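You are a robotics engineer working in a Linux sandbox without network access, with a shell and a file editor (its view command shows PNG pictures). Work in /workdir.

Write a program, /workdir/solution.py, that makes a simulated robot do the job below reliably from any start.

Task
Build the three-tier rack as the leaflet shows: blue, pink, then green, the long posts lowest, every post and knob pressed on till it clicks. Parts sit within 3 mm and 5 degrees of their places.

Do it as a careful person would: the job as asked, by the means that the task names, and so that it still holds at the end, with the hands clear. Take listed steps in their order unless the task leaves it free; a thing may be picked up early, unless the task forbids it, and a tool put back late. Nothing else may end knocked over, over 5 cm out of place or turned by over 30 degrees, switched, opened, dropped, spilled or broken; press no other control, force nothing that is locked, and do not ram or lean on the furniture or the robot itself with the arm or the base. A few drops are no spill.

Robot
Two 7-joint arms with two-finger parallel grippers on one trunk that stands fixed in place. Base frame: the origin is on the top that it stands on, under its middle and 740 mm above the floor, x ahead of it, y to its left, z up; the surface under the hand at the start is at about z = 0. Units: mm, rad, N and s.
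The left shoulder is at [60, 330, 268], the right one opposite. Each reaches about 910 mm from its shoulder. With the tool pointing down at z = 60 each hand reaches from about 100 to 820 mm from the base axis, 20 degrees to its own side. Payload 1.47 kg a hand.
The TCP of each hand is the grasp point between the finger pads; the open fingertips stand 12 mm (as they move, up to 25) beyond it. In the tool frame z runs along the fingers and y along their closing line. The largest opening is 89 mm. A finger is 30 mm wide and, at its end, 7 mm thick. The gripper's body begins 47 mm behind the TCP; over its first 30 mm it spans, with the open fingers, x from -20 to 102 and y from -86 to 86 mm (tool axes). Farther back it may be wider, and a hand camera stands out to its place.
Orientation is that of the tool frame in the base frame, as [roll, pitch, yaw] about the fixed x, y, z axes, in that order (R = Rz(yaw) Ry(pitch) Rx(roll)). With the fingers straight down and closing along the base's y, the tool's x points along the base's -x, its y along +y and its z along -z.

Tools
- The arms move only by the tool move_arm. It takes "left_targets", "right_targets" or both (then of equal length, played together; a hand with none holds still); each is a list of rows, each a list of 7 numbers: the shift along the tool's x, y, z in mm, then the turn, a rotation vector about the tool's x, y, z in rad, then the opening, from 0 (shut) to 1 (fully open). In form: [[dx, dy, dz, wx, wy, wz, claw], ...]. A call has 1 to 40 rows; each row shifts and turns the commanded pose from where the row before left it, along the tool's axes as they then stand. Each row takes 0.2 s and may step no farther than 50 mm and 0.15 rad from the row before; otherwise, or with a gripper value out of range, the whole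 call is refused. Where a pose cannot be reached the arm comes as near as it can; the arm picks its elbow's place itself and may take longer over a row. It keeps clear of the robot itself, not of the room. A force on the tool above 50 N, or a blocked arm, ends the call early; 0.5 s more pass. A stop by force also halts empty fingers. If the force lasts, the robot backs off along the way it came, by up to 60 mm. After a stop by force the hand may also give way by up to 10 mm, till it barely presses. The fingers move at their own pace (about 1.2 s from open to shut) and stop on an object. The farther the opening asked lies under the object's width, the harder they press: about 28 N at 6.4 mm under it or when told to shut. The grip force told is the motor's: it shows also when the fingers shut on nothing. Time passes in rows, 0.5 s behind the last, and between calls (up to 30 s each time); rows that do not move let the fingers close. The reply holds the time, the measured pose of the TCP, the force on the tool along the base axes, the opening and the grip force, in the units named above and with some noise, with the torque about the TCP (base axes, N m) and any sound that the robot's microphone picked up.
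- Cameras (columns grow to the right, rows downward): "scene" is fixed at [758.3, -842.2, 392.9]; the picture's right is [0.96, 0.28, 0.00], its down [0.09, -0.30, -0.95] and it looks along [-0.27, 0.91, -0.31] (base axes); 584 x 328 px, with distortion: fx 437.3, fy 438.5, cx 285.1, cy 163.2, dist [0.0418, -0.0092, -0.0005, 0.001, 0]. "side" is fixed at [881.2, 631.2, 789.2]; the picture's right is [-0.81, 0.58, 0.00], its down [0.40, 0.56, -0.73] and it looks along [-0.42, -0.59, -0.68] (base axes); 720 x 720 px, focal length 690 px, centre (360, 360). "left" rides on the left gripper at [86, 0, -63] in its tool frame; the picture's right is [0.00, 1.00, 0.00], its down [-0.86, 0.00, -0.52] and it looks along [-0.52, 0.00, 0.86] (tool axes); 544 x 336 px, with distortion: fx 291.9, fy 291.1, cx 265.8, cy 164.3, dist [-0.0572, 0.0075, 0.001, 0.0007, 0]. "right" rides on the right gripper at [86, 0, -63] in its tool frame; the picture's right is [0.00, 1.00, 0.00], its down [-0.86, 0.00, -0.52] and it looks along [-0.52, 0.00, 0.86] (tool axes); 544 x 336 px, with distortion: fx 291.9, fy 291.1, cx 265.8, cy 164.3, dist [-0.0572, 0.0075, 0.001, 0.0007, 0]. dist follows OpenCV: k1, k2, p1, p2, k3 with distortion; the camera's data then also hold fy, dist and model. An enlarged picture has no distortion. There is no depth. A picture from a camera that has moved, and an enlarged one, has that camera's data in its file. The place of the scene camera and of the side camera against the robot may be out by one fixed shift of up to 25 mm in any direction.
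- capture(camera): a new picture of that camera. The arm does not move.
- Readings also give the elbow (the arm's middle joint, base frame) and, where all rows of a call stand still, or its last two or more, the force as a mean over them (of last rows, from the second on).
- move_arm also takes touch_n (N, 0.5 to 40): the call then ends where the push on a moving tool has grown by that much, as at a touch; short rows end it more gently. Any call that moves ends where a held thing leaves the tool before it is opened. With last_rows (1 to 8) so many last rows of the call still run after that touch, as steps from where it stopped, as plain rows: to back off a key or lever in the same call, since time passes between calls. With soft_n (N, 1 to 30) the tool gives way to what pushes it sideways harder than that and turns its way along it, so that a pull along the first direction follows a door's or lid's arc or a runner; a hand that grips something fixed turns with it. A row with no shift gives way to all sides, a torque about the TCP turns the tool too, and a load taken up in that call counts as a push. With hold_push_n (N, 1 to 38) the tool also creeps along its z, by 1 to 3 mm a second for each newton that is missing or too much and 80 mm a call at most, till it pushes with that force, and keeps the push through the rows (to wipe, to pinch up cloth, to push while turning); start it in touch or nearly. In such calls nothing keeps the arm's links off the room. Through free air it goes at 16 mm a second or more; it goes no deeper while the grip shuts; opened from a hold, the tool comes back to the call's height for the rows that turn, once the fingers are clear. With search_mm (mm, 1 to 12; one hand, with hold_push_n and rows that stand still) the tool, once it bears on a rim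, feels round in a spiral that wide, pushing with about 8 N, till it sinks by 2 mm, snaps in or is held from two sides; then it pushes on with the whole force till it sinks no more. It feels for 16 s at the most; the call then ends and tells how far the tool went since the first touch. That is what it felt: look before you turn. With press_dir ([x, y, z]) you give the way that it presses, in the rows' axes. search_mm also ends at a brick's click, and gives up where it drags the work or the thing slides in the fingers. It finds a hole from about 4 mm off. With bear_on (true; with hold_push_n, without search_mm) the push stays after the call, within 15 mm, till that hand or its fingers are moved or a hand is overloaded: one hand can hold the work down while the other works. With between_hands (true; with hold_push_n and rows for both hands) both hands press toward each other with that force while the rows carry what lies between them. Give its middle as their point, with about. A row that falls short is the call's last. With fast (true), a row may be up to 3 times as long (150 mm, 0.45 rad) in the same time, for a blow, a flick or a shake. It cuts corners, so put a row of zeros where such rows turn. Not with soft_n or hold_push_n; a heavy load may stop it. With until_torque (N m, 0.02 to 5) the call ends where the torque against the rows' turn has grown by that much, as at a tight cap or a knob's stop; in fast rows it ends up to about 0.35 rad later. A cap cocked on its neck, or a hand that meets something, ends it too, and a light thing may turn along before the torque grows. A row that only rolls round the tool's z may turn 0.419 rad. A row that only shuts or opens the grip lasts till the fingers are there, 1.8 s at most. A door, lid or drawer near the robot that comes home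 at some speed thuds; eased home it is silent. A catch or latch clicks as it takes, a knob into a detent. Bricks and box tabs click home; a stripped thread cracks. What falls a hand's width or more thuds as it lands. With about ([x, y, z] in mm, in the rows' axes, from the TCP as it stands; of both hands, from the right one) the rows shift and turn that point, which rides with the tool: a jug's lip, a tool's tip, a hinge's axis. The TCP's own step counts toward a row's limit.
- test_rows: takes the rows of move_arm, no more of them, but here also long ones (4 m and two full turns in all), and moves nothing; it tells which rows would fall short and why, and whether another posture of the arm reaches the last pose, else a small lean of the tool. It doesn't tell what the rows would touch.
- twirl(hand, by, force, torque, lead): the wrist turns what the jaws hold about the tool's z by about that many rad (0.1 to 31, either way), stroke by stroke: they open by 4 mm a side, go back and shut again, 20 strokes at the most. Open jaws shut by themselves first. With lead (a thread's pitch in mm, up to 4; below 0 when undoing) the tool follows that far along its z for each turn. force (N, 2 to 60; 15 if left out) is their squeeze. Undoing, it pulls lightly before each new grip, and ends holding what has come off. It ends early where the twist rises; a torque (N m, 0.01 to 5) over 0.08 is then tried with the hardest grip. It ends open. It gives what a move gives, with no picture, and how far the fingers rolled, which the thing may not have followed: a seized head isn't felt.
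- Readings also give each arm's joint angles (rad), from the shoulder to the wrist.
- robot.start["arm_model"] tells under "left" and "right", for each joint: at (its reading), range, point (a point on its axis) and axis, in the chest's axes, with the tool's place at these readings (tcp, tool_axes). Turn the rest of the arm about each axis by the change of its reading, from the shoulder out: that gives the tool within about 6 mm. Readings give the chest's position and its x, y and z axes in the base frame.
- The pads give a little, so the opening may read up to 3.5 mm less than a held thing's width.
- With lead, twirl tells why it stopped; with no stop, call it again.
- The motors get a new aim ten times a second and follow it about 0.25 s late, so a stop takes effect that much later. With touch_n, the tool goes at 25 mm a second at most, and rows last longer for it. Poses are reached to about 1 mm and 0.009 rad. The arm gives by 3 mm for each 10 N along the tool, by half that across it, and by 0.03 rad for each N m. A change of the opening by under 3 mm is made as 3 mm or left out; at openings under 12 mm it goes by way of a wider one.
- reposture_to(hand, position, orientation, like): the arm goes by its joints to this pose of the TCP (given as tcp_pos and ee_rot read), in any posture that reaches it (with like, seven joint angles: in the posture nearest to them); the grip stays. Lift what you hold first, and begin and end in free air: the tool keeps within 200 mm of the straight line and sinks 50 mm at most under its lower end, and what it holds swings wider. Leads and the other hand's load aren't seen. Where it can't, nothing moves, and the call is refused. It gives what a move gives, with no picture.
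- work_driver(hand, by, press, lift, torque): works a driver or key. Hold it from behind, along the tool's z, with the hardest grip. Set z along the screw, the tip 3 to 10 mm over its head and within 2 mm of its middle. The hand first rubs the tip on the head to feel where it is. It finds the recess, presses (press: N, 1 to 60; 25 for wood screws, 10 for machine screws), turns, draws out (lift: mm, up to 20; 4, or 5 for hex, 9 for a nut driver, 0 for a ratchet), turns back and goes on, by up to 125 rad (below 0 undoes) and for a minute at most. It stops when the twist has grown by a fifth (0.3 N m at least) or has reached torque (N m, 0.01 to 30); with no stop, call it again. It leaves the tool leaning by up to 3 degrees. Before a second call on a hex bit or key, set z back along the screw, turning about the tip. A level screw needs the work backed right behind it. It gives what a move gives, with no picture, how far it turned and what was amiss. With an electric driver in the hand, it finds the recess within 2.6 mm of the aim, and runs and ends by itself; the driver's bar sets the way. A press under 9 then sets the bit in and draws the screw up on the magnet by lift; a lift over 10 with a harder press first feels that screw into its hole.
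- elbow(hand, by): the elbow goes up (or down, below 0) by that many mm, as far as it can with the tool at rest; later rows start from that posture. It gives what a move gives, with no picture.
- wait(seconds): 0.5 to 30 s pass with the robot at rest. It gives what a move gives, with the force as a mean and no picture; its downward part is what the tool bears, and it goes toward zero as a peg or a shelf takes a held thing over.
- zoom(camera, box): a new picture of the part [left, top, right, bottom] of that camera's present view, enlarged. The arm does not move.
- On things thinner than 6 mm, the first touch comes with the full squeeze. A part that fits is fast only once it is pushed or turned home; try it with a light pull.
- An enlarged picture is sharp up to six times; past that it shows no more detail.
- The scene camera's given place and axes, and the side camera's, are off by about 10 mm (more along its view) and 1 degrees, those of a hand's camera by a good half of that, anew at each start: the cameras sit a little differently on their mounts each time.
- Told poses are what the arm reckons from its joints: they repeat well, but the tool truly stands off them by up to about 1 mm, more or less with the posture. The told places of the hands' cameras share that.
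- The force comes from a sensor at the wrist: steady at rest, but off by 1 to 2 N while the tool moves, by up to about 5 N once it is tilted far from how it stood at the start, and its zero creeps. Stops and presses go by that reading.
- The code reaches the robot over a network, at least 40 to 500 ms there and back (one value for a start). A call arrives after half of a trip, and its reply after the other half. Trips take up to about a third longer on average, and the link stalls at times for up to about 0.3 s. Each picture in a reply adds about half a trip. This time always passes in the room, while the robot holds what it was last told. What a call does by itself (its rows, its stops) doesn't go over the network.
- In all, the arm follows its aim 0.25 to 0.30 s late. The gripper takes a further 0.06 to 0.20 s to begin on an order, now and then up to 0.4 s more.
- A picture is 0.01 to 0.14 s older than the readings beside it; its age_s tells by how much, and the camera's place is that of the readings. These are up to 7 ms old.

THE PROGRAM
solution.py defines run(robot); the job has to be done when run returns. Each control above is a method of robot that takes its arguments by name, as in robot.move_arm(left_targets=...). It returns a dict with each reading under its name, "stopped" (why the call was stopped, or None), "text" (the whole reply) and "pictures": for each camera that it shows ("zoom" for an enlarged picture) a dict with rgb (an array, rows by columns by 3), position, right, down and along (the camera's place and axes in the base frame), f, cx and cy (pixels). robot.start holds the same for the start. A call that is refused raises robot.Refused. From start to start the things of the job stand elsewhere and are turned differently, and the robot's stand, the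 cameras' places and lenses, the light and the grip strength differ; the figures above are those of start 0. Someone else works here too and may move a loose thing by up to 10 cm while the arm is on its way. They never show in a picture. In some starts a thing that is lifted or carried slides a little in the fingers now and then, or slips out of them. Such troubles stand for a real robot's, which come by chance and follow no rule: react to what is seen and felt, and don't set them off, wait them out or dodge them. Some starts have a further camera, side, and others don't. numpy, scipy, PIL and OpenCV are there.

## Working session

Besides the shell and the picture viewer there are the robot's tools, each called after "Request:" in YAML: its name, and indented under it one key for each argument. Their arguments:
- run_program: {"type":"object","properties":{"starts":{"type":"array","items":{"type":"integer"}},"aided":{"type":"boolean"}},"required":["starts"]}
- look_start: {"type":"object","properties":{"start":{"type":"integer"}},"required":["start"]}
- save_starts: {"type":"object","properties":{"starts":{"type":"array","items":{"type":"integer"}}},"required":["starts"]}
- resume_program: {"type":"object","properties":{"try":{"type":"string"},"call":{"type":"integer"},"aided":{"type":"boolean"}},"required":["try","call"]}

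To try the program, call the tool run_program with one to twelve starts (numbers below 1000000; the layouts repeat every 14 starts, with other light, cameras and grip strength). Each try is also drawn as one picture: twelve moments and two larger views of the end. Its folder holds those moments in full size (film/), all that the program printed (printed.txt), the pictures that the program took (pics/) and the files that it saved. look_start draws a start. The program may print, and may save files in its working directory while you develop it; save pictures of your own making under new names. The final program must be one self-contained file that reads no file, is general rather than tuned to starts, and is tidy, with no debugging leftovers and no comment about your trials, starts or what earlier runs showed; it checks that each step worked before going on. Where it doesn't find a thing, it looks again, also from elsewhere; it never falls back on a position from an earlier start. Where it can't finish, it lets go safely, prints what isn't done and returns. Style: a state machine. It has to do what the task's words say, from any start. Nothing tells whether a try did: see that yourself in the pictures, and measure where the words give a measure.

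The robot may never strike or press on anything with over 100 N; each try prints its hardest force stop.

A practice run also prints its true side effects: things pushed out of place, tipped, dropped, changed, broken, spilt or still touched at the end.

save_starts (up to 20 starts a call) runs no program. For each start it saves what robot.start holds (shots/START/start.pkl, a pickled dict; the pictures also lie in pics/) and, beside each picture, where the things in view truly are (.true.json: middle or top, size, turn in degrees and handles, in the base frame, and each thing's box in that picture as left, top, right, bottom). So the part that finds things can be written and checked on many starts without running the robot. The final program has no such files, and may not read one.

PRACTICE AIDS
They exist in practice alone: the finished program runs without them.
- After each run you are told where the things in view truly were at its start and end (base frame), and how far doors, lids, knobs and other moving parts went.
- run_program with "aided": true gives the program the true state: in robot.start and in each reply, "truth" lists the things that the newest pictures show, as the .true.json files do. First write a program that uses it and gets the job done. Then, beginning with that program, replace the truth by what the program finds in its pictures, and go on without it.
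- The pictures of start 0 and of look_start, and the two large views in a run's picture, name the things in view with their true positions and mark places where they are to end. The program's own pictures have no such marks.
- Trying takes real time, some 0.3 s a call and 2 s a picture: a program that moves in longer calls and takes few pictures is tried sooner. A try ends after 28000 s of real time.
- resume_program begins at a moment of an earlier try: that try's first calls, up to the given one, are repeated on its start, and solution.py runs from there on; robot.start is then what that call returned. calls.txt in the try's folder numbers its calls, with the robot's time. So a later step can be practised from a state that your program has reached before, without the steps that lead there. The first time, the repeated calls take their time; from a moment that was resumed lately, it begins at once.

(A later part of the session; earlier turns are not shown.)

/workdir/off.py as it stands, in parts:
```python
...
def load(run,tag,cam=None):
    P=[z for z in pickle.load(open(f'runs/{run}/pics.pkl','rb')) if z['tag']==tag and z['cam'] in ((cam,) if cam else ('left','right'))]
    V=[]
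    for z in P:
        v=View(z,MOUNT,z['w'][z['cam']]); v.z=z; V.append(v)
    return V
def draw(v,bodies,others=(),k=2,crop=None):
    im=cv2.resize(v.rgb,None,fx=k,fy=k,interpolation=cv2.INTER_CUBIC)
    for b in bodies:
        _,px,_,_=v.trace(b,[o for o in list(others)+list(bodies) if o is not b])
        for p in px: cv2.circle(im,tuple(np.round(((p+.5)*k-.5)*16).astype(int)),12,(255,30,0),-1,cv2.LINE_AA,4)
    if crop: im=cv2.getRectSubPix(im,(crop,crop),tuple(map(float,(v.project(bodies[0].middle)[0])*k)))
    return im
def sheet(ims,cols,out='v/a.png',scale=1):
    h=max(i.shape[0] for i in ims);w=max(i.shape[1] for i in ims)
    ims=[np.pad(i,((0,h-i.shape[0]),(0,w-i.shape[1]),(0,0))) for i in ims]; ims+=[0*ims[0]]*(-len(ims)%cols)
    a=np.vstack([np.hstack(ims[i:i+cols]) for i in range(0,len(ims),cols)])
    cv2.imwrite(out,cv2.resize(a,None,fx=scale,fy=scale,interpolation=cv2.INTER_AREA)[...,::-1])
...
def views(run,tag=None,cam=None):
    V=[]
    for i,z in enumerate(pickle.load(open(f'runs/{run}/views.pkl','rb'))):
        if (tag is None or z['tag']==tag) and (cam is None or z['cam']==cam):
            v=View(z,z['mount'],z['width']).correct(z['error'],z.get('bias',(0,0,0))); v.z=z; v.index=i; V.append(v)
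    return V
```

Request:
run_program:
  starts: [49]
  aided: true

```text
start 49: the program ran to its end; ended at 1028 s after 546 calls; force stops 0; side effects: none; picture: runs/010_start49/film.png
truly, at the start (base frame, mm): pink rack tier middle [390.0, 325.0, 30.0], turned 90.0 degrees; green rack tier middle [376.0, -254.0, 30.0], turned -5.0 degrees; long post middle [560.0, -105.0, 52.0], turned -90.0 degrees; long post middle [530.0, -165.0, 52.0], turned -90.0 degrees; long post middle [560.0, -225.0, 52.0], turned -90.0 degrees; long post middle [530.0, -285.0, 52.0], turned -90.0 degrees; short post middle [498.0, 319.0, 22.0], turned -156.0 degrees; short post middle [580.0, 155.0, 22.0], turned 116.0 degrees; short post middle [573.0, 278.0, 22.0], turned 81.0 degrees; short post middle [510.0, 181.0, 22.0], turned -51.0 degrees; rack knob middle [539.0, 133.0, 23.0], turned -22.0 degrees; rack knob middle [542.0, 27.0, 23.0], turned -152.0 degrees; rack knob middle [382.0, -83.0, 23.0], turned 92.0 degrees; rack knob middle [575.0, 197.0, 23.0], turned 61.0 degrees; blue rack tier middle [410.0, 45.0, 30.0], turned 90.0 degrees; three-tier rack leaflet middle [160.0, -31.0, 133.0], turned 90.0 degrees
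truly, at the end (base frame, mm): pink rack tier middle [410.0, 43.0, 126.0], turned -89.0 degrees; green rack tier middle [411.0, 42.0, 202.0], turned -89.0 degrees; long post middle [353.0, -50.0, 78.0], turned -90.0 degrees; long post middle [467.0, -49.0, 78.0], turned -90.0 degrees; long post middle [352.0, 134.0, 78.0], turned -90.0 degrees; long post middle [466.0, 135.0, 78.0], turned -90.0 degrees; short post middle [352.0, 134.0, 164.0], turned 154.0 degrees; short post middle [354.0, -50.0, 164.0], turned 178.0 degrees; short post middle [468.0, -49.0, 164.0], turned 174.0 degrees; short post middle [466.0, 135.0, 164.0], turned 156.0 degrees; rack knob middle [354.0, -50.0, 221.0], turned -53.0 degrees; rack knob middle [467.0, 135.0, 221.0], turned 149.0 degrees; rack knob middle [468.0, -49.0, 221.0], turned -118.0 degrees; rack knob middle [353.0, 134.0, 221.0], turned 63.0 degrees; blue t-shirt middle [235.0, -549.0, 28.0], its own corners (two of the hem, then the upper outer ends) [[298.0, -567.0, 2.0], [269.0, -480.0, 2.0], [239.0, -453.0, 1.0], [279.0, -631.0, 1.0]], the middle of its top edge [135.0, -528.0, 2.0], 20% lying open
PICK: the left hand did not get hold of the knob
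The rack is built.
real 1456 s, 121 views
```

View /workdir/runs/010_start49/film.png

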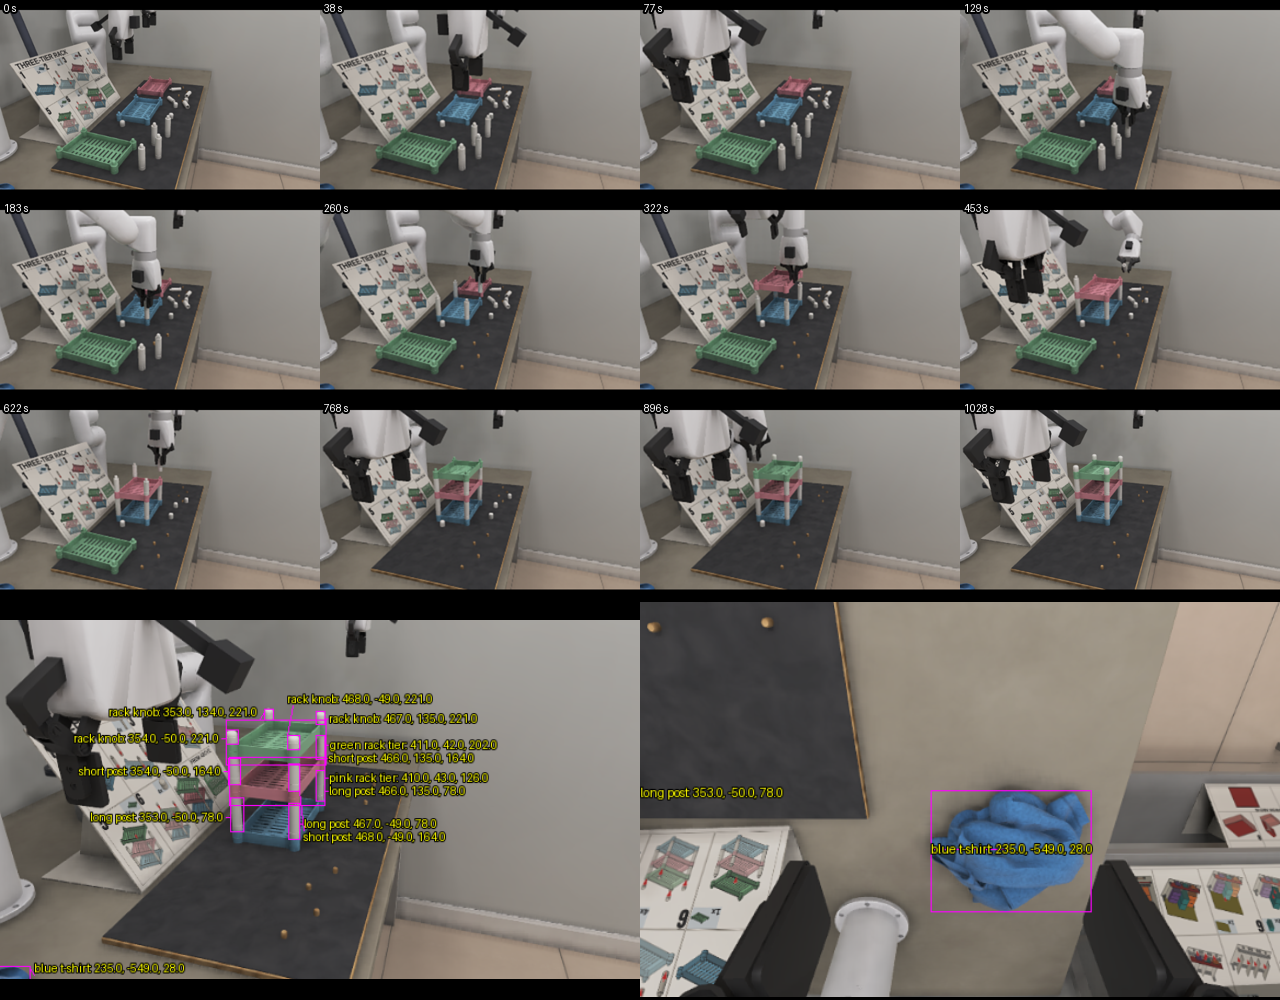

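```bash
cd /workdir && wc runs/010_start49/log.txt && grep -E "^(==|!!|LOWER|stock)|heard" runs/010_start49/log.txt | cut -c1-200 | sed -e 's/ q \[.*\] e / e /'
```

```text
   777  18088 105635 runs/010_start49/log.txt
== CALIBRATE 
== TAKE_STOCK 
stock 0 set() set() [('pink', [391.0, 325.0, 29.0], [0.0, -0.0, 1.0]), ('green', [376.0, -254.0, 29.0], [0.0, 0.0, 1.0]), ('long post', [561.0, -105.0, 54.0], [-0.0, 0.0, 1.0]), ('long post', [531.0, 
== PLAN 
== PICK ('right', 'long post', array([ 560.65, -105.48,   12.1 ]), 'merit 18.0', 34.0, 'FIT_PART')
== FIT_PART 
== LOWER_ONTO 
LOWER long post 1.4 off [0.18 0.02 1.39] F [0.  0.1 0.1]
 t150.5 r press<fit_part<g 2  [352.6, -47.7, 111.4] [3.126, -0.028, 1.298] F [0.0, 1.2, 25.6] w 18.8 28.3 e 562.9 {'heard': 'snap'}
== PLAN 
== PICK ('right', 'long post', array([ 530.64, -165.59,   12.02]), 'merit 18.0', 34.0, 'FIT_PART')
== FIT_PART 
== LOWER_ONTO 
LOWER long post 1.4 off [-0.26  0.2   1.42] F [0.1 0.  0.2]
 t190.6 r press<fit_part<g 2  [466.5, -48.9, 111.6] [3.112, -0.017, 1.302] F [-1.2, -1.0, 29.1] w 19.2 27.6 e 543.1 {'heard': 'snap'}
== PLAN 
== PICK ('right', 'long post', array([ 560.6 , -225.46,   11.5 ]), 'merit 18.0', 34.0, 'FIT_PART')
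== FIT_PART 
== LOWER_ONTO 
LOWER long post 1.6 off [0.16 0.17 1.64] F [ 0.1 -0.3  0.8]
 t231.2 r press<fit_part<g 2  [352.8, 134.1, 111.4] [3.14, -0.012, 1.302] F [-0.1, -0.5, 17.7] w 18.8 27.8 e 519.0 {'heard': 'snap'}
== PLAN 
== PICK ('right', 'long post', array([ 530.47, -285.55,   11.6 ]), 'merit 18.0', 34.0, 'FIT_PART')
== FIT_PART 
== LOWER_ONTO 
LOWER long post 1.0 off [0.2  0.56 0.95] F [ 0.1 -0.5  0.9]
 t275.5 r press<fit_part<g 2  [466.5, 133.9, 111.2] [3.136, -0.026, 1.295] F [0.7, 0.5, 16.1] w 18.8 28.1 e 480.9 {'heard': 'snap'}
== PLAN 
== PICK ('left', 'pink', array([390.39, 324.74,  12.27]), 'merit 17.7', 18, 'FIT_TIER')
== FIT_TIER 
== LOWER_ONTO 
LOWER pink 0.0 off [0.04 0.57 0.  ] F [0.4 0.7 0.5]
== PLAN 
== PICK ('left', 'short post', array([593.54, 127.84,  21.47]), 'merit 17.8', 34.0, 'HAND_OVER')
== HAND_OVER 
== FIT_PART 
== LOWER_ONTO 
LOWER short post 1.3 off [-0.2   0.34  1.33] F [-0.3 -0.5  0.9]
 t418.9 r press<fit_part<g 2  [352.3, -49.8, 187.2] [3.131, -0.014, 1.298] F [-0.1, 0.1, 14.2] w 18.8 28.1 e 565.9 {'heard': 'snap'}
== PLAN 
== PICK ('left', 'short post', array([568.78, 248.37,  21.31]), 'merit 17.6', 34.0, 'HAND_OVER')
== HAND_OVER 
== FIT_PART 
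== LOWER_ONTO 
LOWER short post 1.2 off [0.19 0.94 1.24] F [-0.4 -0.5  0.9]
 t492.7 r press<fit_part<g 2  [466.8, -49.7, 187.9] [3.135, -0.01, 1.298] F [-0.2, -0.7, 18.0] w 18.8 28.5 e 552.9 {'heard': 'snap'}
== PLAN 
== PICK ('left', 'short post', array([526.15, 330.7 ,  21.44]), 'merit 16.3', 34.0, 'HAND_OVER')
== HAND_OVER 
== FIT_PART 
== LOWER_ONTO 
LOWER short post 1.1 off [-0.11  0.34  1.14] F [-0.4 -0.4  0.8]
 t565.0 r press<fit_part<g 2  [352.7, 134.9, 188.0] [3.138, -0.002, 1.297] F [0.6, 0.8, 11.6] w 18.8 28.3 e 532.7 {'heard': 'snap'}
== PLAN 
== PICK ('left', 'short post', array([491.88, 204.49,  21.41]), 'merit 10.8', 34.0, 'HAND_OVER')
== HAND_OVER 
== FIT_PART 
== LOWER_ONTO 
LOWER short post 0.9 off [ 0.03 -0.05  0.91] F [-0.4 -0.4  0.6]
 t637.8 r press<fit_part<g 2  [466.5, 135.1, 187.3] [3.138, -0.012, 1.295] F [-0.5, -1.1, 19.5] w 18.8 28.3 e 494.0 {'heard': 'snap'}
== PLAN 
== PICK ('right', 'green', array([ 376.28, -254.48,   12.32]), 'merit 16.6', 18, 'FIT_TIER')
== FIT_TIER 
== LOWER_ONTO 
LOWER green 0.2 off [0.08 0.62 0.18] F [-0.5 -0.6  0.4]
== PLAN 
== PICK ('left', 'knob', array([575.54, 196.65,  11.75]), 'merit 17.0', 34.0, 'FIT_PART')
!! TROUBLE the left hand did not get hold of the knob
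== RECOVER 
== SURVEY 
== TAKE_STOCK 
stock 2 set() set() [('knob', [583.0, 250.0, 23.0], [-0.0, -0.0, 1.0]), ('knob', [383.0, -84.0, 22.0], [0.0, -0.0, 1.0]), ('knob', [543.0, 27.0, 22.0], [-0.0, -0.0, 1.0]), ('knob', [540.0, 133.0, 23.0
== PLAN 
== PICK ('left', 'knob', array([583.27, 250.08,  12.07]), 'merit 18.0', 34.0, 'FIT_PART')
== FIT_PART 
== LOWER_ONTO 
LOWER knob 2.2 off [ 0.23 -0.04  2.24] F [0.4 1.2 1.6]
 t809.5 l press<fit_part<g 2  [351.7, 136.4, 240.2] [-3.134, -0.068, -1.302] F [0.3, 0.2, 19.5] w 18.8 28.5 e 553.1 {'heard': 'snap'}
== PLAN 
== PICK ('left', 'knob', array([542.77,  26.72,  11.5 ]), 'merit 17.0', 34.0, 'FIT_PART')
== FIT_PART 
== LOWER_ONTO 
LOWER knob 1.4 off [-0.09  0.15  1.36] F [-0.1  1.2  1.6]
 t853.9 l press<fit_part<g 2  [464.9, 136.8, 240.0] [-3.122, -0.063, -1.302] F [1.6, -0.5, 22.6] w 18.8 27.5 e 564.8 {'heard': 'snap'}
== PLAN 
== PICK ('left', 'knob', array([539.44, 132.56,  11.66]), 'merit 13.0', 34.0, 'FIT_PART')
== FIT_PART 
== LOWER_ONTO 
LOWER knob 6.4 off [-0.11 -0.07  6.4 ] F [0.2 1.2 1.4]
== LOWER_ONTO 
LOWER knob 6.2 off [0.18 0.06 6.24] F [0.5 1.1 1.5]
== LOWER_ONTO 
LOWER knob -2.4 off [ 0.33  3.49 -2.45] F [0.  1.2 2.7]
 t932.0 l press<fit_part<g 2  [355.5, -54.8, 239.9] [-3.126, 0.197, -1.295] F [1.2, 0.2, 14.8] w 18.8 28.0 e 544.9 {'heard': 'snap'}
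== PLAN 
== PICK ('right', 'knob', array([382.02, -83.4 ,  10.96]), 'merit 0.3', 34.0, 'FIT_PART')
== FIT_PART 
== LOWER_ONTO 
LOWER knob 0.6 off [ 0.28 -0.01  0.59] F [-0.7 -0.5  1.4]
 t978.6 r press<fit_part<g 2  [471.4, -40.1, 241.0] [-3.129, 0.354, 1.302] F [1.5, 0.4, 18.7] w 18.4 27.6 e 524.1 {'heard': 'snap'}
== PLAN 
== INSPECT 
```

```bash
cd /workdir && L=runs/010_start49/log.txt; n=$(grep -n "TROUBLE" $L | cut -d: -f1); sed -n "$((n-9)),$((n+3))p" $L | sed -e 's/ q \[.*\] e / e /' | cut -c1-260; echo ......; n=$(grep -n "539.44" $L | head -1 | cut -d: -f1); sed -n "$n,$((n+62))p" $L | sed -e 's/ q \[.*\] e / e /' | cut -c1-260
```

```text
== PICK ('left', 'knob', array([575.54, 196.65,  11.75]), 'merit 17.0', 34.0, 'FIT_PART')
 t709.8 l follow<travel<pick 20  [576.1, 198.0, 95.7] [-3.134, 0.002, -0.258] F [0.5, 1.0, 0.9] w 34.0 0.1 e 521.9 
 t711.2 r rest<follow<travel<pick 0 {'seconds': 0.5} [470.0, -470.4, 320.5] [-3.142, 0.002, -0.005] F [-0.4, -0.2, 0.2] w 19.9 0.0 e 564.0 
 t712.5 l follow<travel<pick 2  [575.2, 196.8, 96.8] [3.141, -0.004, -0.267] F [0.5, 1.0, 0.4] w 34.0 0.1 e 522.1 
 view 80 pick tool-read [0.29 0.18 0.23]
  fit88 fit_part<pick knob [80] s 1.00 foot [575.37 196.7   11.85] d [-0.17  0.05  0.09] turn [-0.06 -0.14  0.31] axis [ 1.15  0.08 99.99]
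 t714.7 l follow<travel<pick 3  [575.2, 196.3, 78.6] [3.141, -0.002, -0.267] F [0.4, 0.9, 0.6] w 34.0 0.1 e 516.8 
 t717.4 l feel<pick<g 9 {'touch_n': 5.0} [575.6, 196.2, 42.4] [3.141, -0.002, -0.267] F [0.4, 1.0, 0.6] w 34.0 0.1 e 505.2 
 t719.1 l grip<take<pick 1  [574.3, 191.1, 42.2] [3.135, -0.004, -0.271] F [-0.8, -4.7, 0.5] w 8.8 28.1 e 504.9 
!! TROUBLE the left hand did not get hold of the knob
== RECOVER 
 t721.4 l grip<free_hands<recover 1  [574.3, 191.0, 42.1] [3.135, -0.004, -0.271] F [0.5, 1.1, 0.5] w 16.8 0.1 e 504.9 
 t723.3 l follow<go<free_hands 5  [575.2, 196.1, 82.8] [3.135, -0.004, -0.271] F [0.4, 0.8, 0.8] w 16.8 0.1 e 518.9 
......
== PICK ('left', 'knob', array([539.44, 132.56,  11.66]), 'merit 13.0', 34.0, 'FIT_PART')
 t867.2 l follow<travel<pick 13  [542.7, 129.2, 96.8] [3.14, 0.18, -0.784] F [0.3, 1.5, 0.9] w 34.0 0.0 e 508.0 
 view 99 pick tool-read [ 0.28 -0.    0.05]
  fit108 fit_part<pick knob [99] s 1.00 foot [539.34 132.5   11.87] d [-0.1  -0.06  0.21] turn [ 0.11 -0.52  1.65] axis [ 0.77  1.   99.99]
 t869.4 l follow<travel<pick 3  [542.1, 129.5, 78.2] [3.14, 0.18, -0.784] F [0.4, 1.3, 1.1] w 34.0 0.0 e 502.9 
 t872.2 l feel<pick<g 9 {'touch_n': 5.0} [542.2, 128.9, 41.7] [3.14, 0.18, -0.784] F [0.4, 1.1, 1.0] w 34.0 0.1 e 491.0 
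 t873.9 l grip<take<pick 1  [542.0, 128.8, 41.6] [3.14, 0.18, -0.784] F [0.3, 1.2, 0.9] w 18.8 27.9 e 491.0 
 t875.9 l follow<go<pick 5  [542.3, 129.7, 78.1] [3.14, 0.18, -0.784] F [0.5, 1.5, 0.8] w 18.8 27.7 e 503.0 
== FIT_PART 
 t880.5 l follow<travel<aim_part 17  [353.3, -53.5, 273.8] [-3.133, 0.178, -1.295] F [0.4, 1.3, 1.1] w 18.8 28.1 e 549.0 
 view 100 aim_part tool-read [0.16 0.33 0.24]
  fit109 see_load<aim_part knob [100] s 0.71 foot [351.54 -46.04 241.94] d [-1.5   2.8  -2.12] turn [2.04 0.63 0.03] axis [ 1.25 -3.14 99.94]
  fit110 see_load<aim_part knob [100] s 0.72 foot [351.05 -44.75 240.81] d [-0.5   1.29 -1.13] turn [0.13 0.06 0.01] axis [ 1.36 -3.36 99.93]
  fit111 see_load<aim_part knob [100] s 0.76 foot [351.31 -45.34 241.24] d [-1.73  3.51 -2.82] turn [1.61 0.51 0.02] axis [ 1.03 -2.39 99.97]
  fit112 see_load<aim_part knob [100] s 0.73 foot [351.   -44.72 240.64] d [-0.31  0.61 -0.6 ] turn [-0.44 -0.09  0.  ] axis [ 0.87 -1.63 99.98]
  fit113 track_rack<aim_part rack [100] s 0.89 foot [409.53  43.81  12.06] d [0.23 0.15 0.05] turn [-0.   -0.01 -0.05] axis [ -0.02   0.   100.  ]
 view 101 aim_part tool-read [0.25 0.32 0.23]
  fit114 aim_part<fit_part knob [100, 101] s 0.78 foot [351.28 -44.9  240.6 ] d [ 0.28 -0.18 -0.04] turn [-1.58 -0.47 -0.02] axis [ 0.06  1.13 99.99]
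  fit115 track_rack<aim_part rack [101] s 0.90 foot [407.49  44.85  12.06] d [-2.    1.04 -0.  ] turn [ 0.   -0.    1.33] axis [ -0.01  -0.   100.  ]
== LOWER_ONTO 
 t883.7 l creep<lower_onto<g 4  [356.2, -57.7, 264.6] [-3.133, 0.187, -1.295] F [0.6, 1.2, 1.2] w 18.8 28.0 e 546.0 
 t885.0 l creep<lower_onto<g 2  [355.5, -57.4, 260.8] [-3.133, 0.187, -1.295] F [0.5, 1.3, 1.0] w 18.8 27.8 e 546.0 
 t886.3 l creep<lower_onto<g 2  [355.6, -57.6, 257.9] [-3.133, 0.187, -1.295] F [0.5, 1.3, 1.1] w 18.8 28.3 e 546.1 
 t887.6 l creep<lower_onto<g 2  [355.6, -57.3, 255.9] [-3.133, 0.187, -1.295] F [0.5, 1.2, 1.0] w 18.8 28.1 e 546.1 
 t889.9 l feel<lower_onto<g 9 {'touch_n': 3.5} [355.6, -57.5, 249.8] [-3.133, 0.187, -1.295] F [0.2, 1.2, 1.4] w 18.8 27.8 e 545.0 {'stopped': "stopped in row 7 (left hand): the force on the tool changed by as much as was asked; the commanded pose now lies on 
LOWER knob 6.4 off [-0.11 -0.07  6.4 ] F [0.2 1.2 1.4]
 t891.6 l follow<go<fit_part 4  [356.0, -57.6, 270.1] [-3.131, 0.187, -1.295] F [0.5, 1.1, 0.8] w 18.8 27.6 e 546.0 
 t893.0 r rest<follow<go<fit_part 0 {'seconds': 0.5} [470.2, -469.9, 321.0] [3.14, -0.002, 0.0] F [-0.5, -0.4, 0.3] w 88.8 0.1 e 561.1 
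 t894.3 l follow<go<fit_part 2  [355.7, -57.4, 267.6] [-3.122, 0.187, -1.302] F [0.4, 1.3, 0.8] w 18.8 28.2 e 546.1 
 t895.8 l follow<travel<aim_part 3  [355.1, -58.0, 277.5] [-3.122, 0.187, -1.302] F [0.6, 1.4, 0.8] w 18.8 27.6 e 547.0 
 view 102 aim_part tool-read [-0.17  0.1  -0.06]
  fit116 see_load<aim_part knob [102] s 0.75 foot [352.72 -48.98 243.83] d [-0.4   0.32 -0.32] turn [-0.22 -0.02  0.01] axis [ -0.61   0.3  100.  ]
  fit117 see_load<aim_part knob [102] s 0.71 foot [352.69 -49.03 243.79] d [-0.03 -0.05 -0.04] turn [-0.54 -0.13 -0.01] axis [-0.83  1.24 99.99]
  fit118 see_load<aim_part knob [102] s 0.75 foot [352.72 -48.99 243.84] d [-0.4   0.31 -0.32] turn [-0.24 -0.02  0.01] axis [ -0.62   0.34 100.  ]
  fit119 see_load<aim_part knob [102] s 0.71 foot [352.69 -49.03 243.78] d [-0.03 -0.04 -0.05] turn [-0.52 -0.12 -0.01] axis [-0.83  1.25 99.99]
  fit120 track_rack<aim_part rack [102] s 0.85 foot [409.24  43.62  12.09] d [ 1.77 -1.22  0.04] turn [-0.   -0.01 -1.29] axis [ -0.02   0.   100.  ]
 view 103 aim_part tool-read [-0.17  0.1  -0.06]
  fit121 aim_part<fit_part knob [102, 103] s 0.81 foot [352.96 -49.3  243.88] d [ 0.27 -0.27  0.09] turn [-1.03 -0.3  -0.03] axis [-1.36  3.04 99.94]
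  fit122 track_rack<aim_part rack [103] s 0.94 foot [408.12  44.07  12.09] d [-1.09  0.44 -0.  ] turn [ 0.   -0.    0.73] axis [ -0.01  -0.   100.  ]
== LOWER_ONTO 
 t899.0 l creep<lower_onto<g 4  [355.4, -59.0, 264.1] [-3.124, 0.216, -1.302] F [0.3, 1.1, 0.7] w 18.8 28.4 e 543.1 
 t900.4 l creep<lower_onto<g 2  [355.1, -58.1, 260.0] [-3.124, 0.216, -1.302] F [0.6, 1.1, 1.2] w 18.8 27.5 e 542.9 
 t901.7 l creep<lower_onto<g 2  [355.6, -58.6, 257.7] [-3.124, 0.216, -1.302] F [0.6, 1.1, 1.0] w 18.8 27.6 e 543.0 
 t903.0 l creep<lower_onto<g 2  [355.6, -58.5, 255.5] [-3.124, 0.216, -1.302] F [0.5, 1.1, 1.0] w 18.8 28.0 e 543.0 
 t905.2 l feel<lower_onto<g 9 {'touch_n': 3.5} [355.5, -58.6, 249.6] [-3.124, 0.216, -1.302] F [0.5, 1.1, 1.5] w 18.8 27.8 e 542.0 {'stopped': "stopped in row 6 (left hand): the force on the tool changed by as much as was asked; the commanded pose now lies on 
LOWER knob 6.2 off [0.18 0.06 6.24] F [0.5 1.1 1.5]
 t906.9 l follow<go<fit_part 4  [355.5, -58.7, 269.7] [-3.124, 0.216, -1.302] F [0.6, 1.3, 0.9] w 18.8 28.0 e 543.0 
 t908.3 r rest<follow<go<fit_part 0 {'seconds': 0.5} [470.2, -469.9, 321.0] [3.14, -0.002, 0.0] F [-0.4, -0.5, 0.4] w 88.8 0.0 e 561.1 
 t909.6 l follow<go<fit_part 2  [354.6, -58.9, 268.2] [-3.124, 0.216, -1.302] F [0.4, 1.3, 0.8] w 18.8 28.1 e 543.0 
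 t911.1 l follow<travel<aim_part 3  [354.6, -58.5, 277.8] [-3.124, 0.216, -1.302] F [0.5, 1.4, 0.7] w 18.8 27.7 e 543.1 
 view 104 aim_part tool-read [ 0.13 -0.1   0.08]
  fit123 see_load<aim_part knob [104] s 0.74 foot [352.27 -48.89 244.44] d [-0.03  0.04 -0.08] turn [-0.31 -0.06 -0.  ] axis [ -0.46   0.67 100.  ]
  fit124 see_load<aim_part knob [104] s 0.74 foot [352.27 -48.93 244.43] d [ 0.   -0.03 -0.01] turn [-0.3  -0.05 -0.01] axis [-0.56  1.2  99.99]
  fit125 see_load<aim_part knob [104] s 0.82 foot [353.02 -52.29 247.35] d [ 0.72 -3.36  2.82] turn [0.42 0.14 0.01] axis [ -0.12  -0.59 100.  ]
  fit126 see_load<aim_part knob [104] s 0.73 foot [352.31 -49.22 244.83] d [-0.71  3.07 -2.51] turn [0.65 0.21 0.01] axis [ 0.24 -1.73 99.98]
  fit127 track_rack<aim_part rack [104] s 0.82 foot [409.42  43.58  12.11] d [ 1.3  -0.48  0.02] turn [ 0.   -0.01 -0.74] axis [ -0.01  -0.   100.  ]
 view 105 aim_part tool-read [ 0.13 -0.1   0.07]
  fit128 aim_part<fit_part knob [104, 105] s 0.81 foot [352.44 -48.96 244.6 ] d [ 0.14  0.26 -0.24] turn [-0.64 -0.18 -0.02] axis [ -0.08  -0.62 100.  ]
  fit129 track_rack<aim_part rack [105] s 0.98 foot [408.48  43.89  12.1 ] d [-0.92  0.31 -0.01] turn [ 0.   -0.01  0.64] axis [ -0.01  -0.01 100.  ]
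== LOWER_ONTO 
 t914.4 l creep<lower_onto<g 4  [355.1, -58.5, 264.9] [-3.124, 0.216, -1.302] F [0.5, 1.3, 0.9] w 18.8 28.6 e 543.0 
 t915.7 l creep<lower_onto<g 2  [356.1, -58.7, 260.8] [-3.124, 0.216, -1.302] F [0.5, 1.4, 0.8] w 18.8 28.1 e 543.2 
 t917.0 l creep<lower_onto<g 2  [355.1, -59.3, 257.6] [-3.124, 0.216, -1.302] F [0.5, 1.3, 0.8] w 18.8 27.3 e 543.2 
```

```bash
cd /workdir && cat fv.py; cat off.py; python3 fv.py 010_start49 88 v100 112 114 115 v101; ls runs/010_start49/pics | wc -l; ls runs/010_start49/pics | tail -5; du -sh runs/010_start49
```

```text
"""fv.py run fit-indices...: draws logged fits"""
from off import *
import sys
run=sys.argv[1]; V=views(run); F=pickle.load(open(f'runs/{run}/fits.pkl','rb')); ims=[]
for a in sys.argv[2:]:
    if a[0]=='v': ims.append(V[int(a[1:])].rgb); continue
    f=F[int(a)]; ims+=[draw(V[i],[f['result']],f['others'],k=1) for i in f['views']]
sheet(ims,min(3,len(ims)))
import pickle,numpy as np,cv2,time
from rack import *
np.set_printoptions(precision=2,suppress=True,linewidth=200)
MOUNT=frame([0,1,0],np.array([-.5175,0,.8557]),[86.2,0.3,-63.1])
def load(run,tag,cam=None):
    P=[z for z in pickle.load(open(f'runs/{run}/pics.pkl','rb')) if z['tag']==tag and z['cam'] in ((cam,) if cam else ('left','right'))]
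    V=[]
    for z in P:
        v=View(z,MOUNT,z['w'][z['cam']]); v.z=z; V.append(v)
    return V
def draw(v,bodies,others=(),k=2,crop=None):
    im=cv2.resize(v.rgb,None,fx=k,fy=k,interpolation=cv2.INTER_CUBIC)
    for b in bodies:
        _,px,_,_=v.trace(b,[o for o in list(others)+list(bodies) if o is not b])
        for p in px: cv2.circle(im,tuple(np.round(((p+.5)*k-.5)*16).astype(int)),12,(255,30,0),-1,cv2.LINE_AA,4)
    if crop: im=cv2.getRectSubPix(im,(crop,crop),tuple(map(float,(v.project(bodies[0].middle)[0])*k)))
    return im
def sheet(ims,cols,out='v/a.png',scale=1):
    h=max(i.shape[0] for i in ims);w=max(i.shape[1] for i in ims)
    ims=[np.pad(i,((0,h-i.shape[0]),(0,w-i.shape[1]),(0,0))) for i in ims]; ims+=[0*ims[0]]*(-len(ims)%cols)
    a=np.vstack([np.hstack(ims[i:i+cols]) for i in range(0,len(ims),cols)])
    cv2.imwrite(out,cv2.resize(a,None,fx=scale,fy=scale,interpolation=cv2.INTER_AREA)[...,::-1])
def six(T): return np.r_[T[:3,3],np.degrees(turn_of(T))]
def views(run,tag=None,cam=None):
    V=[]
    for i,z in enumerate(pickle.load(open(f'runs/{run}/views.pkl','rb'))):
        if (tag is None or z['tag']==tag) and (cam is None or z['cam']==cam):
            v=View(z,z['mount'],z['width']).correct(z['error'],z.get('bias',(0,0,0))); v.z=z; v.index=i; V.append(v)
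    return V
254
596_zoom.png
598_zoom.json
598_zoom.png
600_zoom.json
600_zoom.png
104M	runs/010_start49
```

View /workdir/v/a.png

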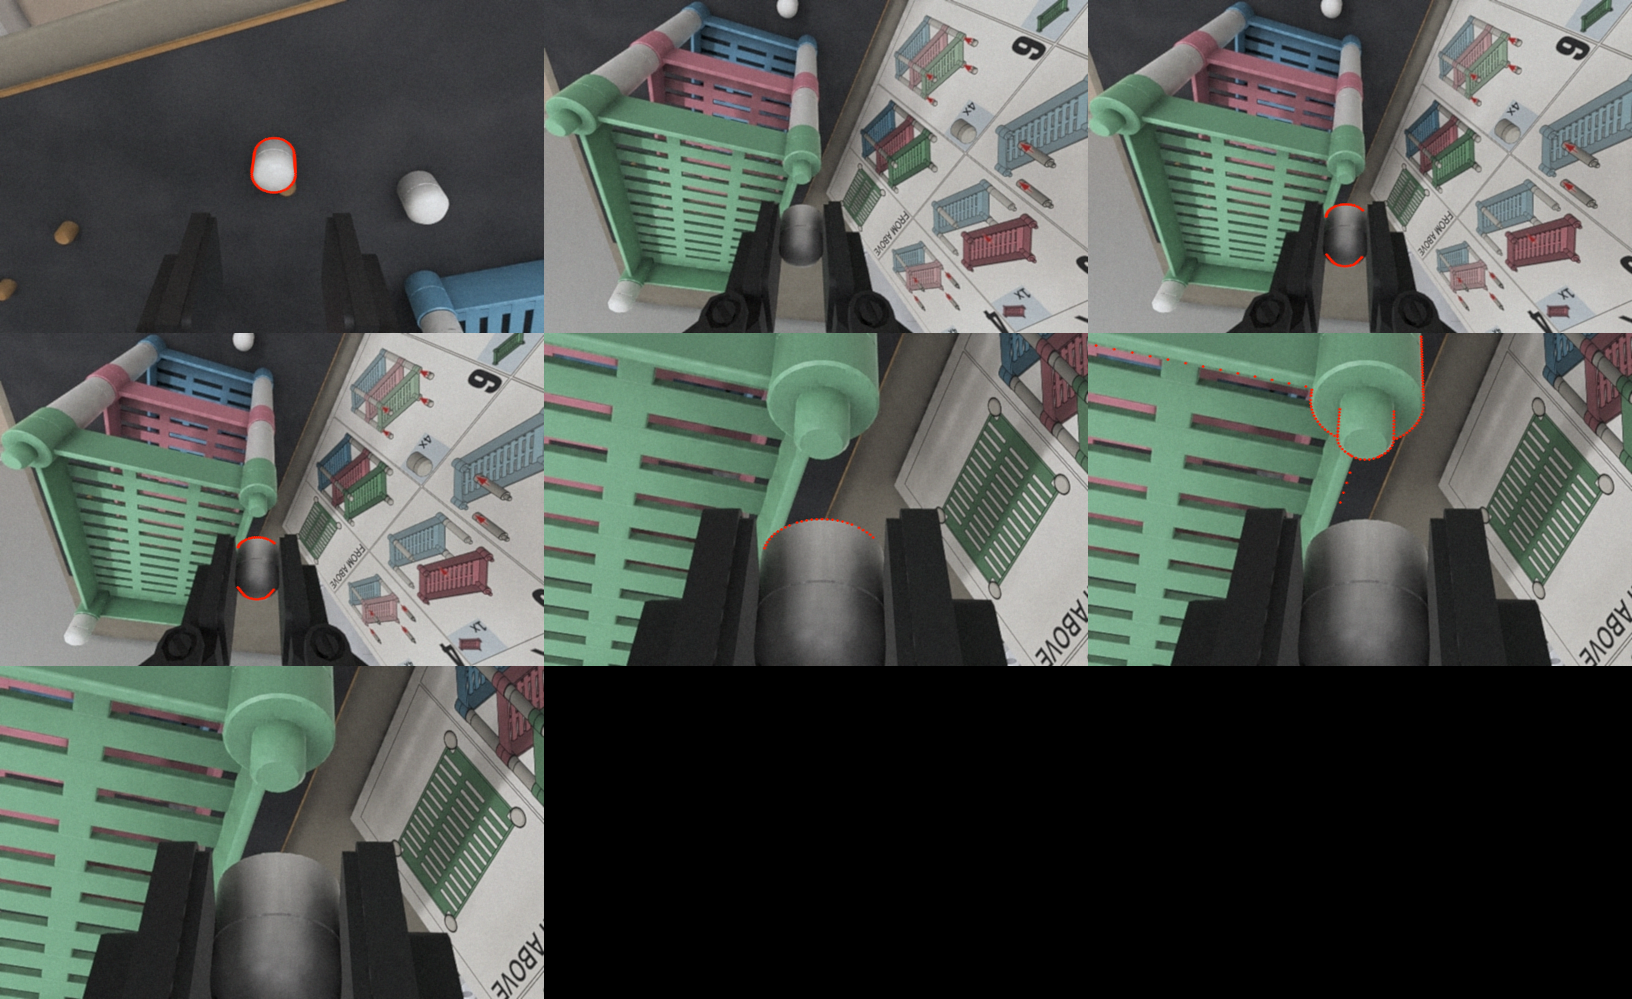

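```bash
cd /workdir && L=runs/010_start49/log.txt; grep -E "see_load|aim_part<fit_part|see_tier|fit_tier" $L | grep "^  fit" | sed -e 's/foot \[[^]]*\] //' -e 's/  */ /g' | cut -c1-170
```

```text
 fit9 see_load<aim_part long post [21] s 0.94 d [0.34 0.05 0.74] turn [-0.34 0.75 0. ] axis [ 1.56 0.83 99.98]
 fit10 see_load<aim_part long post [21] s 0.94 d [-0.04 -0.01 -0.04] turn [ 0.03 0.08 -0. ] axis [ 1.7 0.77 99.98]
 fit12 aim_part<fit_part long post [21, 22] s 0.97 d [-0.07 0.02 -0.24] turn [ 0.32 -0.04 -0. ] axis [ 1.64 0.21 99.99]
 fit16 see_load<aim_part long post [25] s 0.97 d [ 0.26 -0.12 0.71] turn [-0.24 0.59 -0. ] axis [ 0.85 0.57 99.99]
 fit17 see_load<aim_part long post [25] s 0.98 d [-0.02 0.01 0.01] turn [ 0.02 0.06 -0. ] axis [ 0.96 0.54 99.99]
 fit19 aim_part<fit_part long post [25, 26] s 0.98 d [-0.04 -0.04 -0.25] turn [ 0.24 -0.03 0. ] axis [ 0.9 0.12 100. ]
 fit23 see_load<aim_part long post [29] s 0.98 d [0.11 0.69 1.34] turn [-0.59 0.28 0. ] axis [ 0.23 0.9 100. ]
 fit24 see_load<aim_part long post [29] s 0.98 d [0.02 0.1 0.24] turn [-0.23 0.07 0. ] axis [ 0.36 1.3 99.99]
 fit26 aim_part<fit_part long post [29, 30] s 0.98 d [-0.22 -0.11 -0.42] turn [ 0.42 0.03 -0. ] axis [ 0.42 0.56 100. ]
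 fit30 see_load<aim_part long post [33] s 0.96 d [0.21 0.11 0.3 ] turn [-0.2 0.34 0.01] axis [ 0.67 -0.4 100. ]
 fit31 see_load<aim_part long post [33] s 0.95 d [-0.01 0.06 0.1 ] turn [-0.05 0.05 0. ] axis [ 0.76 -0.32 100. ]
 fit33 aim_part<fit_part long post [33, 34] s 0.98 d [-0.09 0. -0.1 ] turn [ 0.1 0.04 -0. ] axis [ 0.83 -0.49 100. ]
 fit37 track_rack<fit_tier rack [37] s 0.90 d [ 0.67 -0.37 -0.03] turn [ 0. -0.03 0.06] axis [ -0.04 -0.01 100. ]
 fit38 track_rack<fit_tier rack [38, 39, 40, 41] s 0.97 d [ 0.03 -0.06 -0.3 ] turn [-0.06 -0.09 -0.01] axis [ -0.16 0.1 100. ]
 fit39 see_tier<fit_tier pink [42] s 0.94 d [ 2.21 -0.87 -1.55] turn [-0.32 -0.9 -0.31] axis [-2.05 0.22 99.98]
 fit40 see_tier<fit_tier pink [43, 44, 45, 46] s 0.94 d [-0.05 0.07 -0.22] turn [ 0.09 -0.11 -0.04] axis [ -0.52 -0.25 100. ]
 fit41 fit_tier<g pink [47] s 0.91 d [0.08 0.29 0.08] turn [-0.09 -0.12 -0.02] axis [ -0.21 0.16 100. ]
 fit44 see_load<hand_over short post [49] s 0.98 d [-1.2 -1.16 0.18] turn [0.09 0.03 0.02] axis [ 0.2 -70.8 70.62]
 fit45 see_load<hand_over short post [49] s 0.98 d [-0.04 -0.01 0.01] turn [-0.01 0.04 0.04] axis [ 0.29 -70.79 70.63]
 fit46 see_load<aim_part short post [50] s 1.00 d [ 0.09 -0.25 0.32] turn [-0.36 -0.05 -0. ] axis [ -0.44 0.75 100. ]
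 fit47 see_load<aim_part short post [50] s 1.00 d [0.02 0.02 0.06] turn [-0.07 -0.01 -0. ] axis [ -0.45 0.86 100. ]
 fit49 aim_part<fit_part short post [50, 51] s 1.00 d [-0.04 0.02 0.01] turn [ 0. 0.04 -0. ] axis [ -0.38 0.86 100. ]
 fit54 see_load<hand_over short post [54] s 0.98 d [ 0.14 -1.34 0.62] turn [ 0.12 -0.04 -0.03] axis [ -0.06 -70.66 70.76]
 fit55 see_load<hand_over short post [54] s 0.98 d [ 0.05 -0.02 0.03] turn [ 0. -0.02 -0.02] axis [ -0.11 -70.66 70.76]
 fit56 see_load<aim_part short post [55] s 1.00 d [-0.51 0.5 -0.09] turn [ 0.18 -0.02 -0. ] axis [ -0.19 -0.38 100. ]
 fit57 see_load<aim_part short post [55] s 1.00 d [-0. 0.02 0.04] turn [-0.04 0.01 0. ] axis [ -0.17 -0.32 100. ]
 fit59 aim_part<fit_part short post [55, 56] s 1.00 d [-0.03 0.05 0.09] turn [-0.09 0.06 0. ] axis [ -0.06 -0.16 100. ]
 fit64 see_load<hand_over short post [59] s 0.98 d [ 0.63 -1.3 0.37] turn [-0.11 -0.07 -0.06] axis [ 0.01 -70.72 70.7 ]
 fit65 see_load<hand_over short post [59] s 0.98 d [ 0.09 -0.02 0.02] turn [-0. -0.05 -0.05] axis [ -0.12 -70.72 70.71]
 fit66 see_load<aim_part short post [60] s 0.93 d [ 0.24 0.46 -0.05] turn [ 0.4 -0.18 -0. ] axis [ 0.18 -0.61 100. ]
 fit67 see_load<aim_part short post [60] s 0.93 d [ 0.01 -0. 0. ] turn [-0. -0.01 -0. ] axis [ 0.16 -0.61 100. ]
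 fit69 aim_part<fit_part short post [60, 61] s 0.96 d [-0.05 0.02 -0.09] turn [ 0.15 0.01 -0. ] axis [ 0.18 -0.87 100. ]
 fit74 see_load<hand_over short post [64] s 0.98 d [-0.36 -0.75 0.07] turn [0.55 0.07 0.06] axis [ 0.44 -71.73 69.68]
 fit75 see_load<hand_over short post [64] s 0.98 d [-0.04 -0.04 0.04] turn [-0. 0.06 0.06] axis [ 0.59 -71.72 69.68]
 fit76 see_load<aim_part short post [65] s 0.88 d [-0.55 -0.24 0.21] turn [ 0.1 -0.41 -0.01] axis [ -0.43 -0.6 100. ]
 fit77 see_load<aim_part short post [65] s 0.87 d [ 0.03 -0.01 -0.02] turn [ 0.03 -0.08 -0. ] axis [ -0.57 -0.65 100. ]
 fit79 aim_part<fit_part short post [65, 66] s 0.92 d [-0.09 0.11 0.06] turn [0.01 0.12 0. ] axis [ -0.37 -0.67 100. ]
 fit83 track_rack<fit_tier rack [69] s 0.86 d [0.12 0.74 0.03] turn [ 0.01 0. -0.1 ] axis [ 0.01 -0.01 100. ]
 fit84 track_rack<fit_tier rack [70, 71, 72, 73] s 0.95 d [-0.23 -0.04 -0.09] turn [-0.01 0.03 -0.04] axis [ 0.06 0.02 100. ]
 fit85 see_tier<fit_tier green [74] s 0.88 d [ 1.4 1.33 -0.56] turn [-0.1 0.27 0.06] axis [ 0.66 -0.04 100. ]
 fit86 see_tier<fit_tier green [75, 76, 77, 78] s 0.88 d [-0.13 -0.29 -0.09] turn [-0.15 0.05 -0.04] axis [ -0.16 -0.07 100. ]
 fit87 fit_tier<g green [79] s 0.89 d [-0.05 0.67 0.34] turn [0.06 0.03 0.09] axis [ 0.05 -0.1 100. ]
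 fit95 see_load<aim_part knob [92] s 0.85 d [-1.24 -0.28 -0.08] turn [ 1.19 0.37 -0.01] axis [ 0.9 -1.85 99.98]
 fit96 see_load<aim_part knob [92] s 0.85 d [-0.07 -0.08 0.22] turn [ 1.06 0.28 -0.01] axis [ 1.4 -3.7 99.92]
 fit98 aim_part<fit_part knob [92, 93] s 0.90 d [ 0.06 -0.13 0.2 ] turn [ 0.8 0.19 -0.01] axis [ 1.73 -5.1 99.85]
 fit102 see_load<aim_part knob [96] s 0.74 d [ 0.37 0.09 -0.4 ] turn [1.37 0.38 0.01] axis [ 0.37 -2.64 99.96]
 fit103 see_load<aim_part knob [96] s 0.77 d [0.01 0.13 0.05] turn [1.23 0.36 0.01] axis [ 0.99 -4.77 99.88]
 fit105 aim_part<fit_part knob [96, 97] s 0.86 d [ 0.07 -0.02 0.08] turn [0.43 0.12 0. ] axis [ 1.21 -5.51 99.84]
 fit109 see_load<aim_part knob [100] s 0.71 d [-1.5 2.8 -2.12] turn [2.04 0.63 0.03] axis [ 1.25 -3.14 99.94]
 fit110 see_load<aim_part knob [100] s 0.72 d [-0.5 1.29 -1.13] turn [0.13 0.06 0.01] axis [ 1.36 -3.36 99.93]
 fit111 see_load<aim_part knob [100] s 0.76 d [-1.73 3.51 -2.82] turn [1.61 0.51 0.02] axis [ 1.03 -2.39 99.97]
 fit112 see_load<aim_part knob [100] s 0.73 d [-0.31 0.61 -0.6 ] turn [-0.44 -0.09 0. ] axis [ 0.87 -1.63 99.98]
 fit114 aim_part<fit_part knob [100, 101] s 0.78 d [ 0.28 -0.18 -0.04] turn [-1.58 -0.47 -0.02] axis [ 0.06 1.13 99.99]
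 fit116 see_load<aim_part knob [102] s 0.75 d [-0.4 0.32 -0.32] turn [-0.22 -0.02 0.01] axis [ -0.61 0.3 100. ]
 fit117 see_load<aim_part knob [102] s 0.71 d [-0.03 -0.05 -0.04] turn [-0.54 -0.13 -0.01] axis [-0.83 1.24 99.99]
 fit118 see_load<aim_part knob [102] s 0.75 d [-0.4 0.31 -0.32] turn [-0.24 -0.02 0.01] axis [ -0.62 0.34 100. ]
 fit119 see_load<aim_part knob [102] s 0.71 d [-0.03 -0.04 -0.05] turn [-0.52 -0.12 -0.01] axis [-0.83 1.25 99.99]
 fit121 aim_part<fit_part knob [102, 103] s 0.81 d [ 0.27 -0.27 0.09] turn [-1.03 -0.3 -0.03] axis [-1.36 3.04 99.94]
 fit123 see_load<aim_part knob [104] s 0.74 d [-0.03 0.04 -0.08] turn [-0.31 -0.06 -0. ] axis [ -0.46 0.67 100. ]
 fit124 see_load<aim_part knob [104] s 0.74 d [ 0. -0.03 -0.01] turn [-0.3 -0.05 -0.01] axis [-0.56 1.2 99.99]
 fit125 see_load<aim_part knob [104] s 0.82 d [ 0.72 -3.36 2.82] turn [0.42 0.14 0.01] axis [ -0.12 -0.59 100. ]
 fit126 see_load<aim_part knob [104] s 0.73 d [-0.71 3.07 -2.51] turn [0.65 0.21 0.01] axis [ 0.24 -1.73 99.98]
 fit128 aim_part<fit_part knob [104, 105] s 0.81 d [ 0.14 0.26 -0.24] turn [-0.64 -0.18 -0.02] axis [ -0.08 -0.62 100. ]
 fit132 see_load<aim_part knob [108] s 0.88 d [-0.72 -0.79 0.08] turn [ 0.52 -0.13 -0.02] axis [ -0.26 -0.76 100. ]
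 fit133 see_load<aim_part knob [108] s 0.88 d [-0.16 -0.25 -0.25] turn [ 0.56 -0.15 -0.02] axis [-0.52 -1.73 99.98]
 fit135 aim_part<fit_part knob [108, 109] s 0.89 d [0.05 0.52 0.08] turn [ 1.16 -0.32 -0.04] axis [-1.08 -3.76 99.92]
```

```bash
cd /workdir && cat > t8.py <<'EOF'
from off import *
run='010_start49'; V=views(run); F=pickle.load(open(f'runs/{run}/fits.pkl','rb'))
ims=[]
for i in (95,102,109,132):
    f=F[i]; v=V[f['views'][0]]; v.rgb=np.clip(255*(v.rgb/255)**0.6,0,255).astype(np.uint8)
    ims.append(draw(v,[f['body']],k=5,crop=420))
for i in (94,98,106,110):
    v=V[i]; print(v.z['tag'])
    t=[t for t in v.z['truth'] if 'knob' in str(t)]
    f=[f for f in F if f['views']==[i]][0]
    b=f['others'][0]
    ims.append(draw(v,[b],k=8,crop=420))
print(t[0])
sheet(ims,4)
EOF
python3 t8.py
```

```text
fit_part
fit_part
fit_part
fit_part
{'name': 'rack knob', 'centre': [354.0, -50.0, 221.0], 'size': [19.0, 19.0, 22.0], 'yaw': -53.0, 'tilt': 0, 'foot_top_z': [210.0, 232.0]}
```

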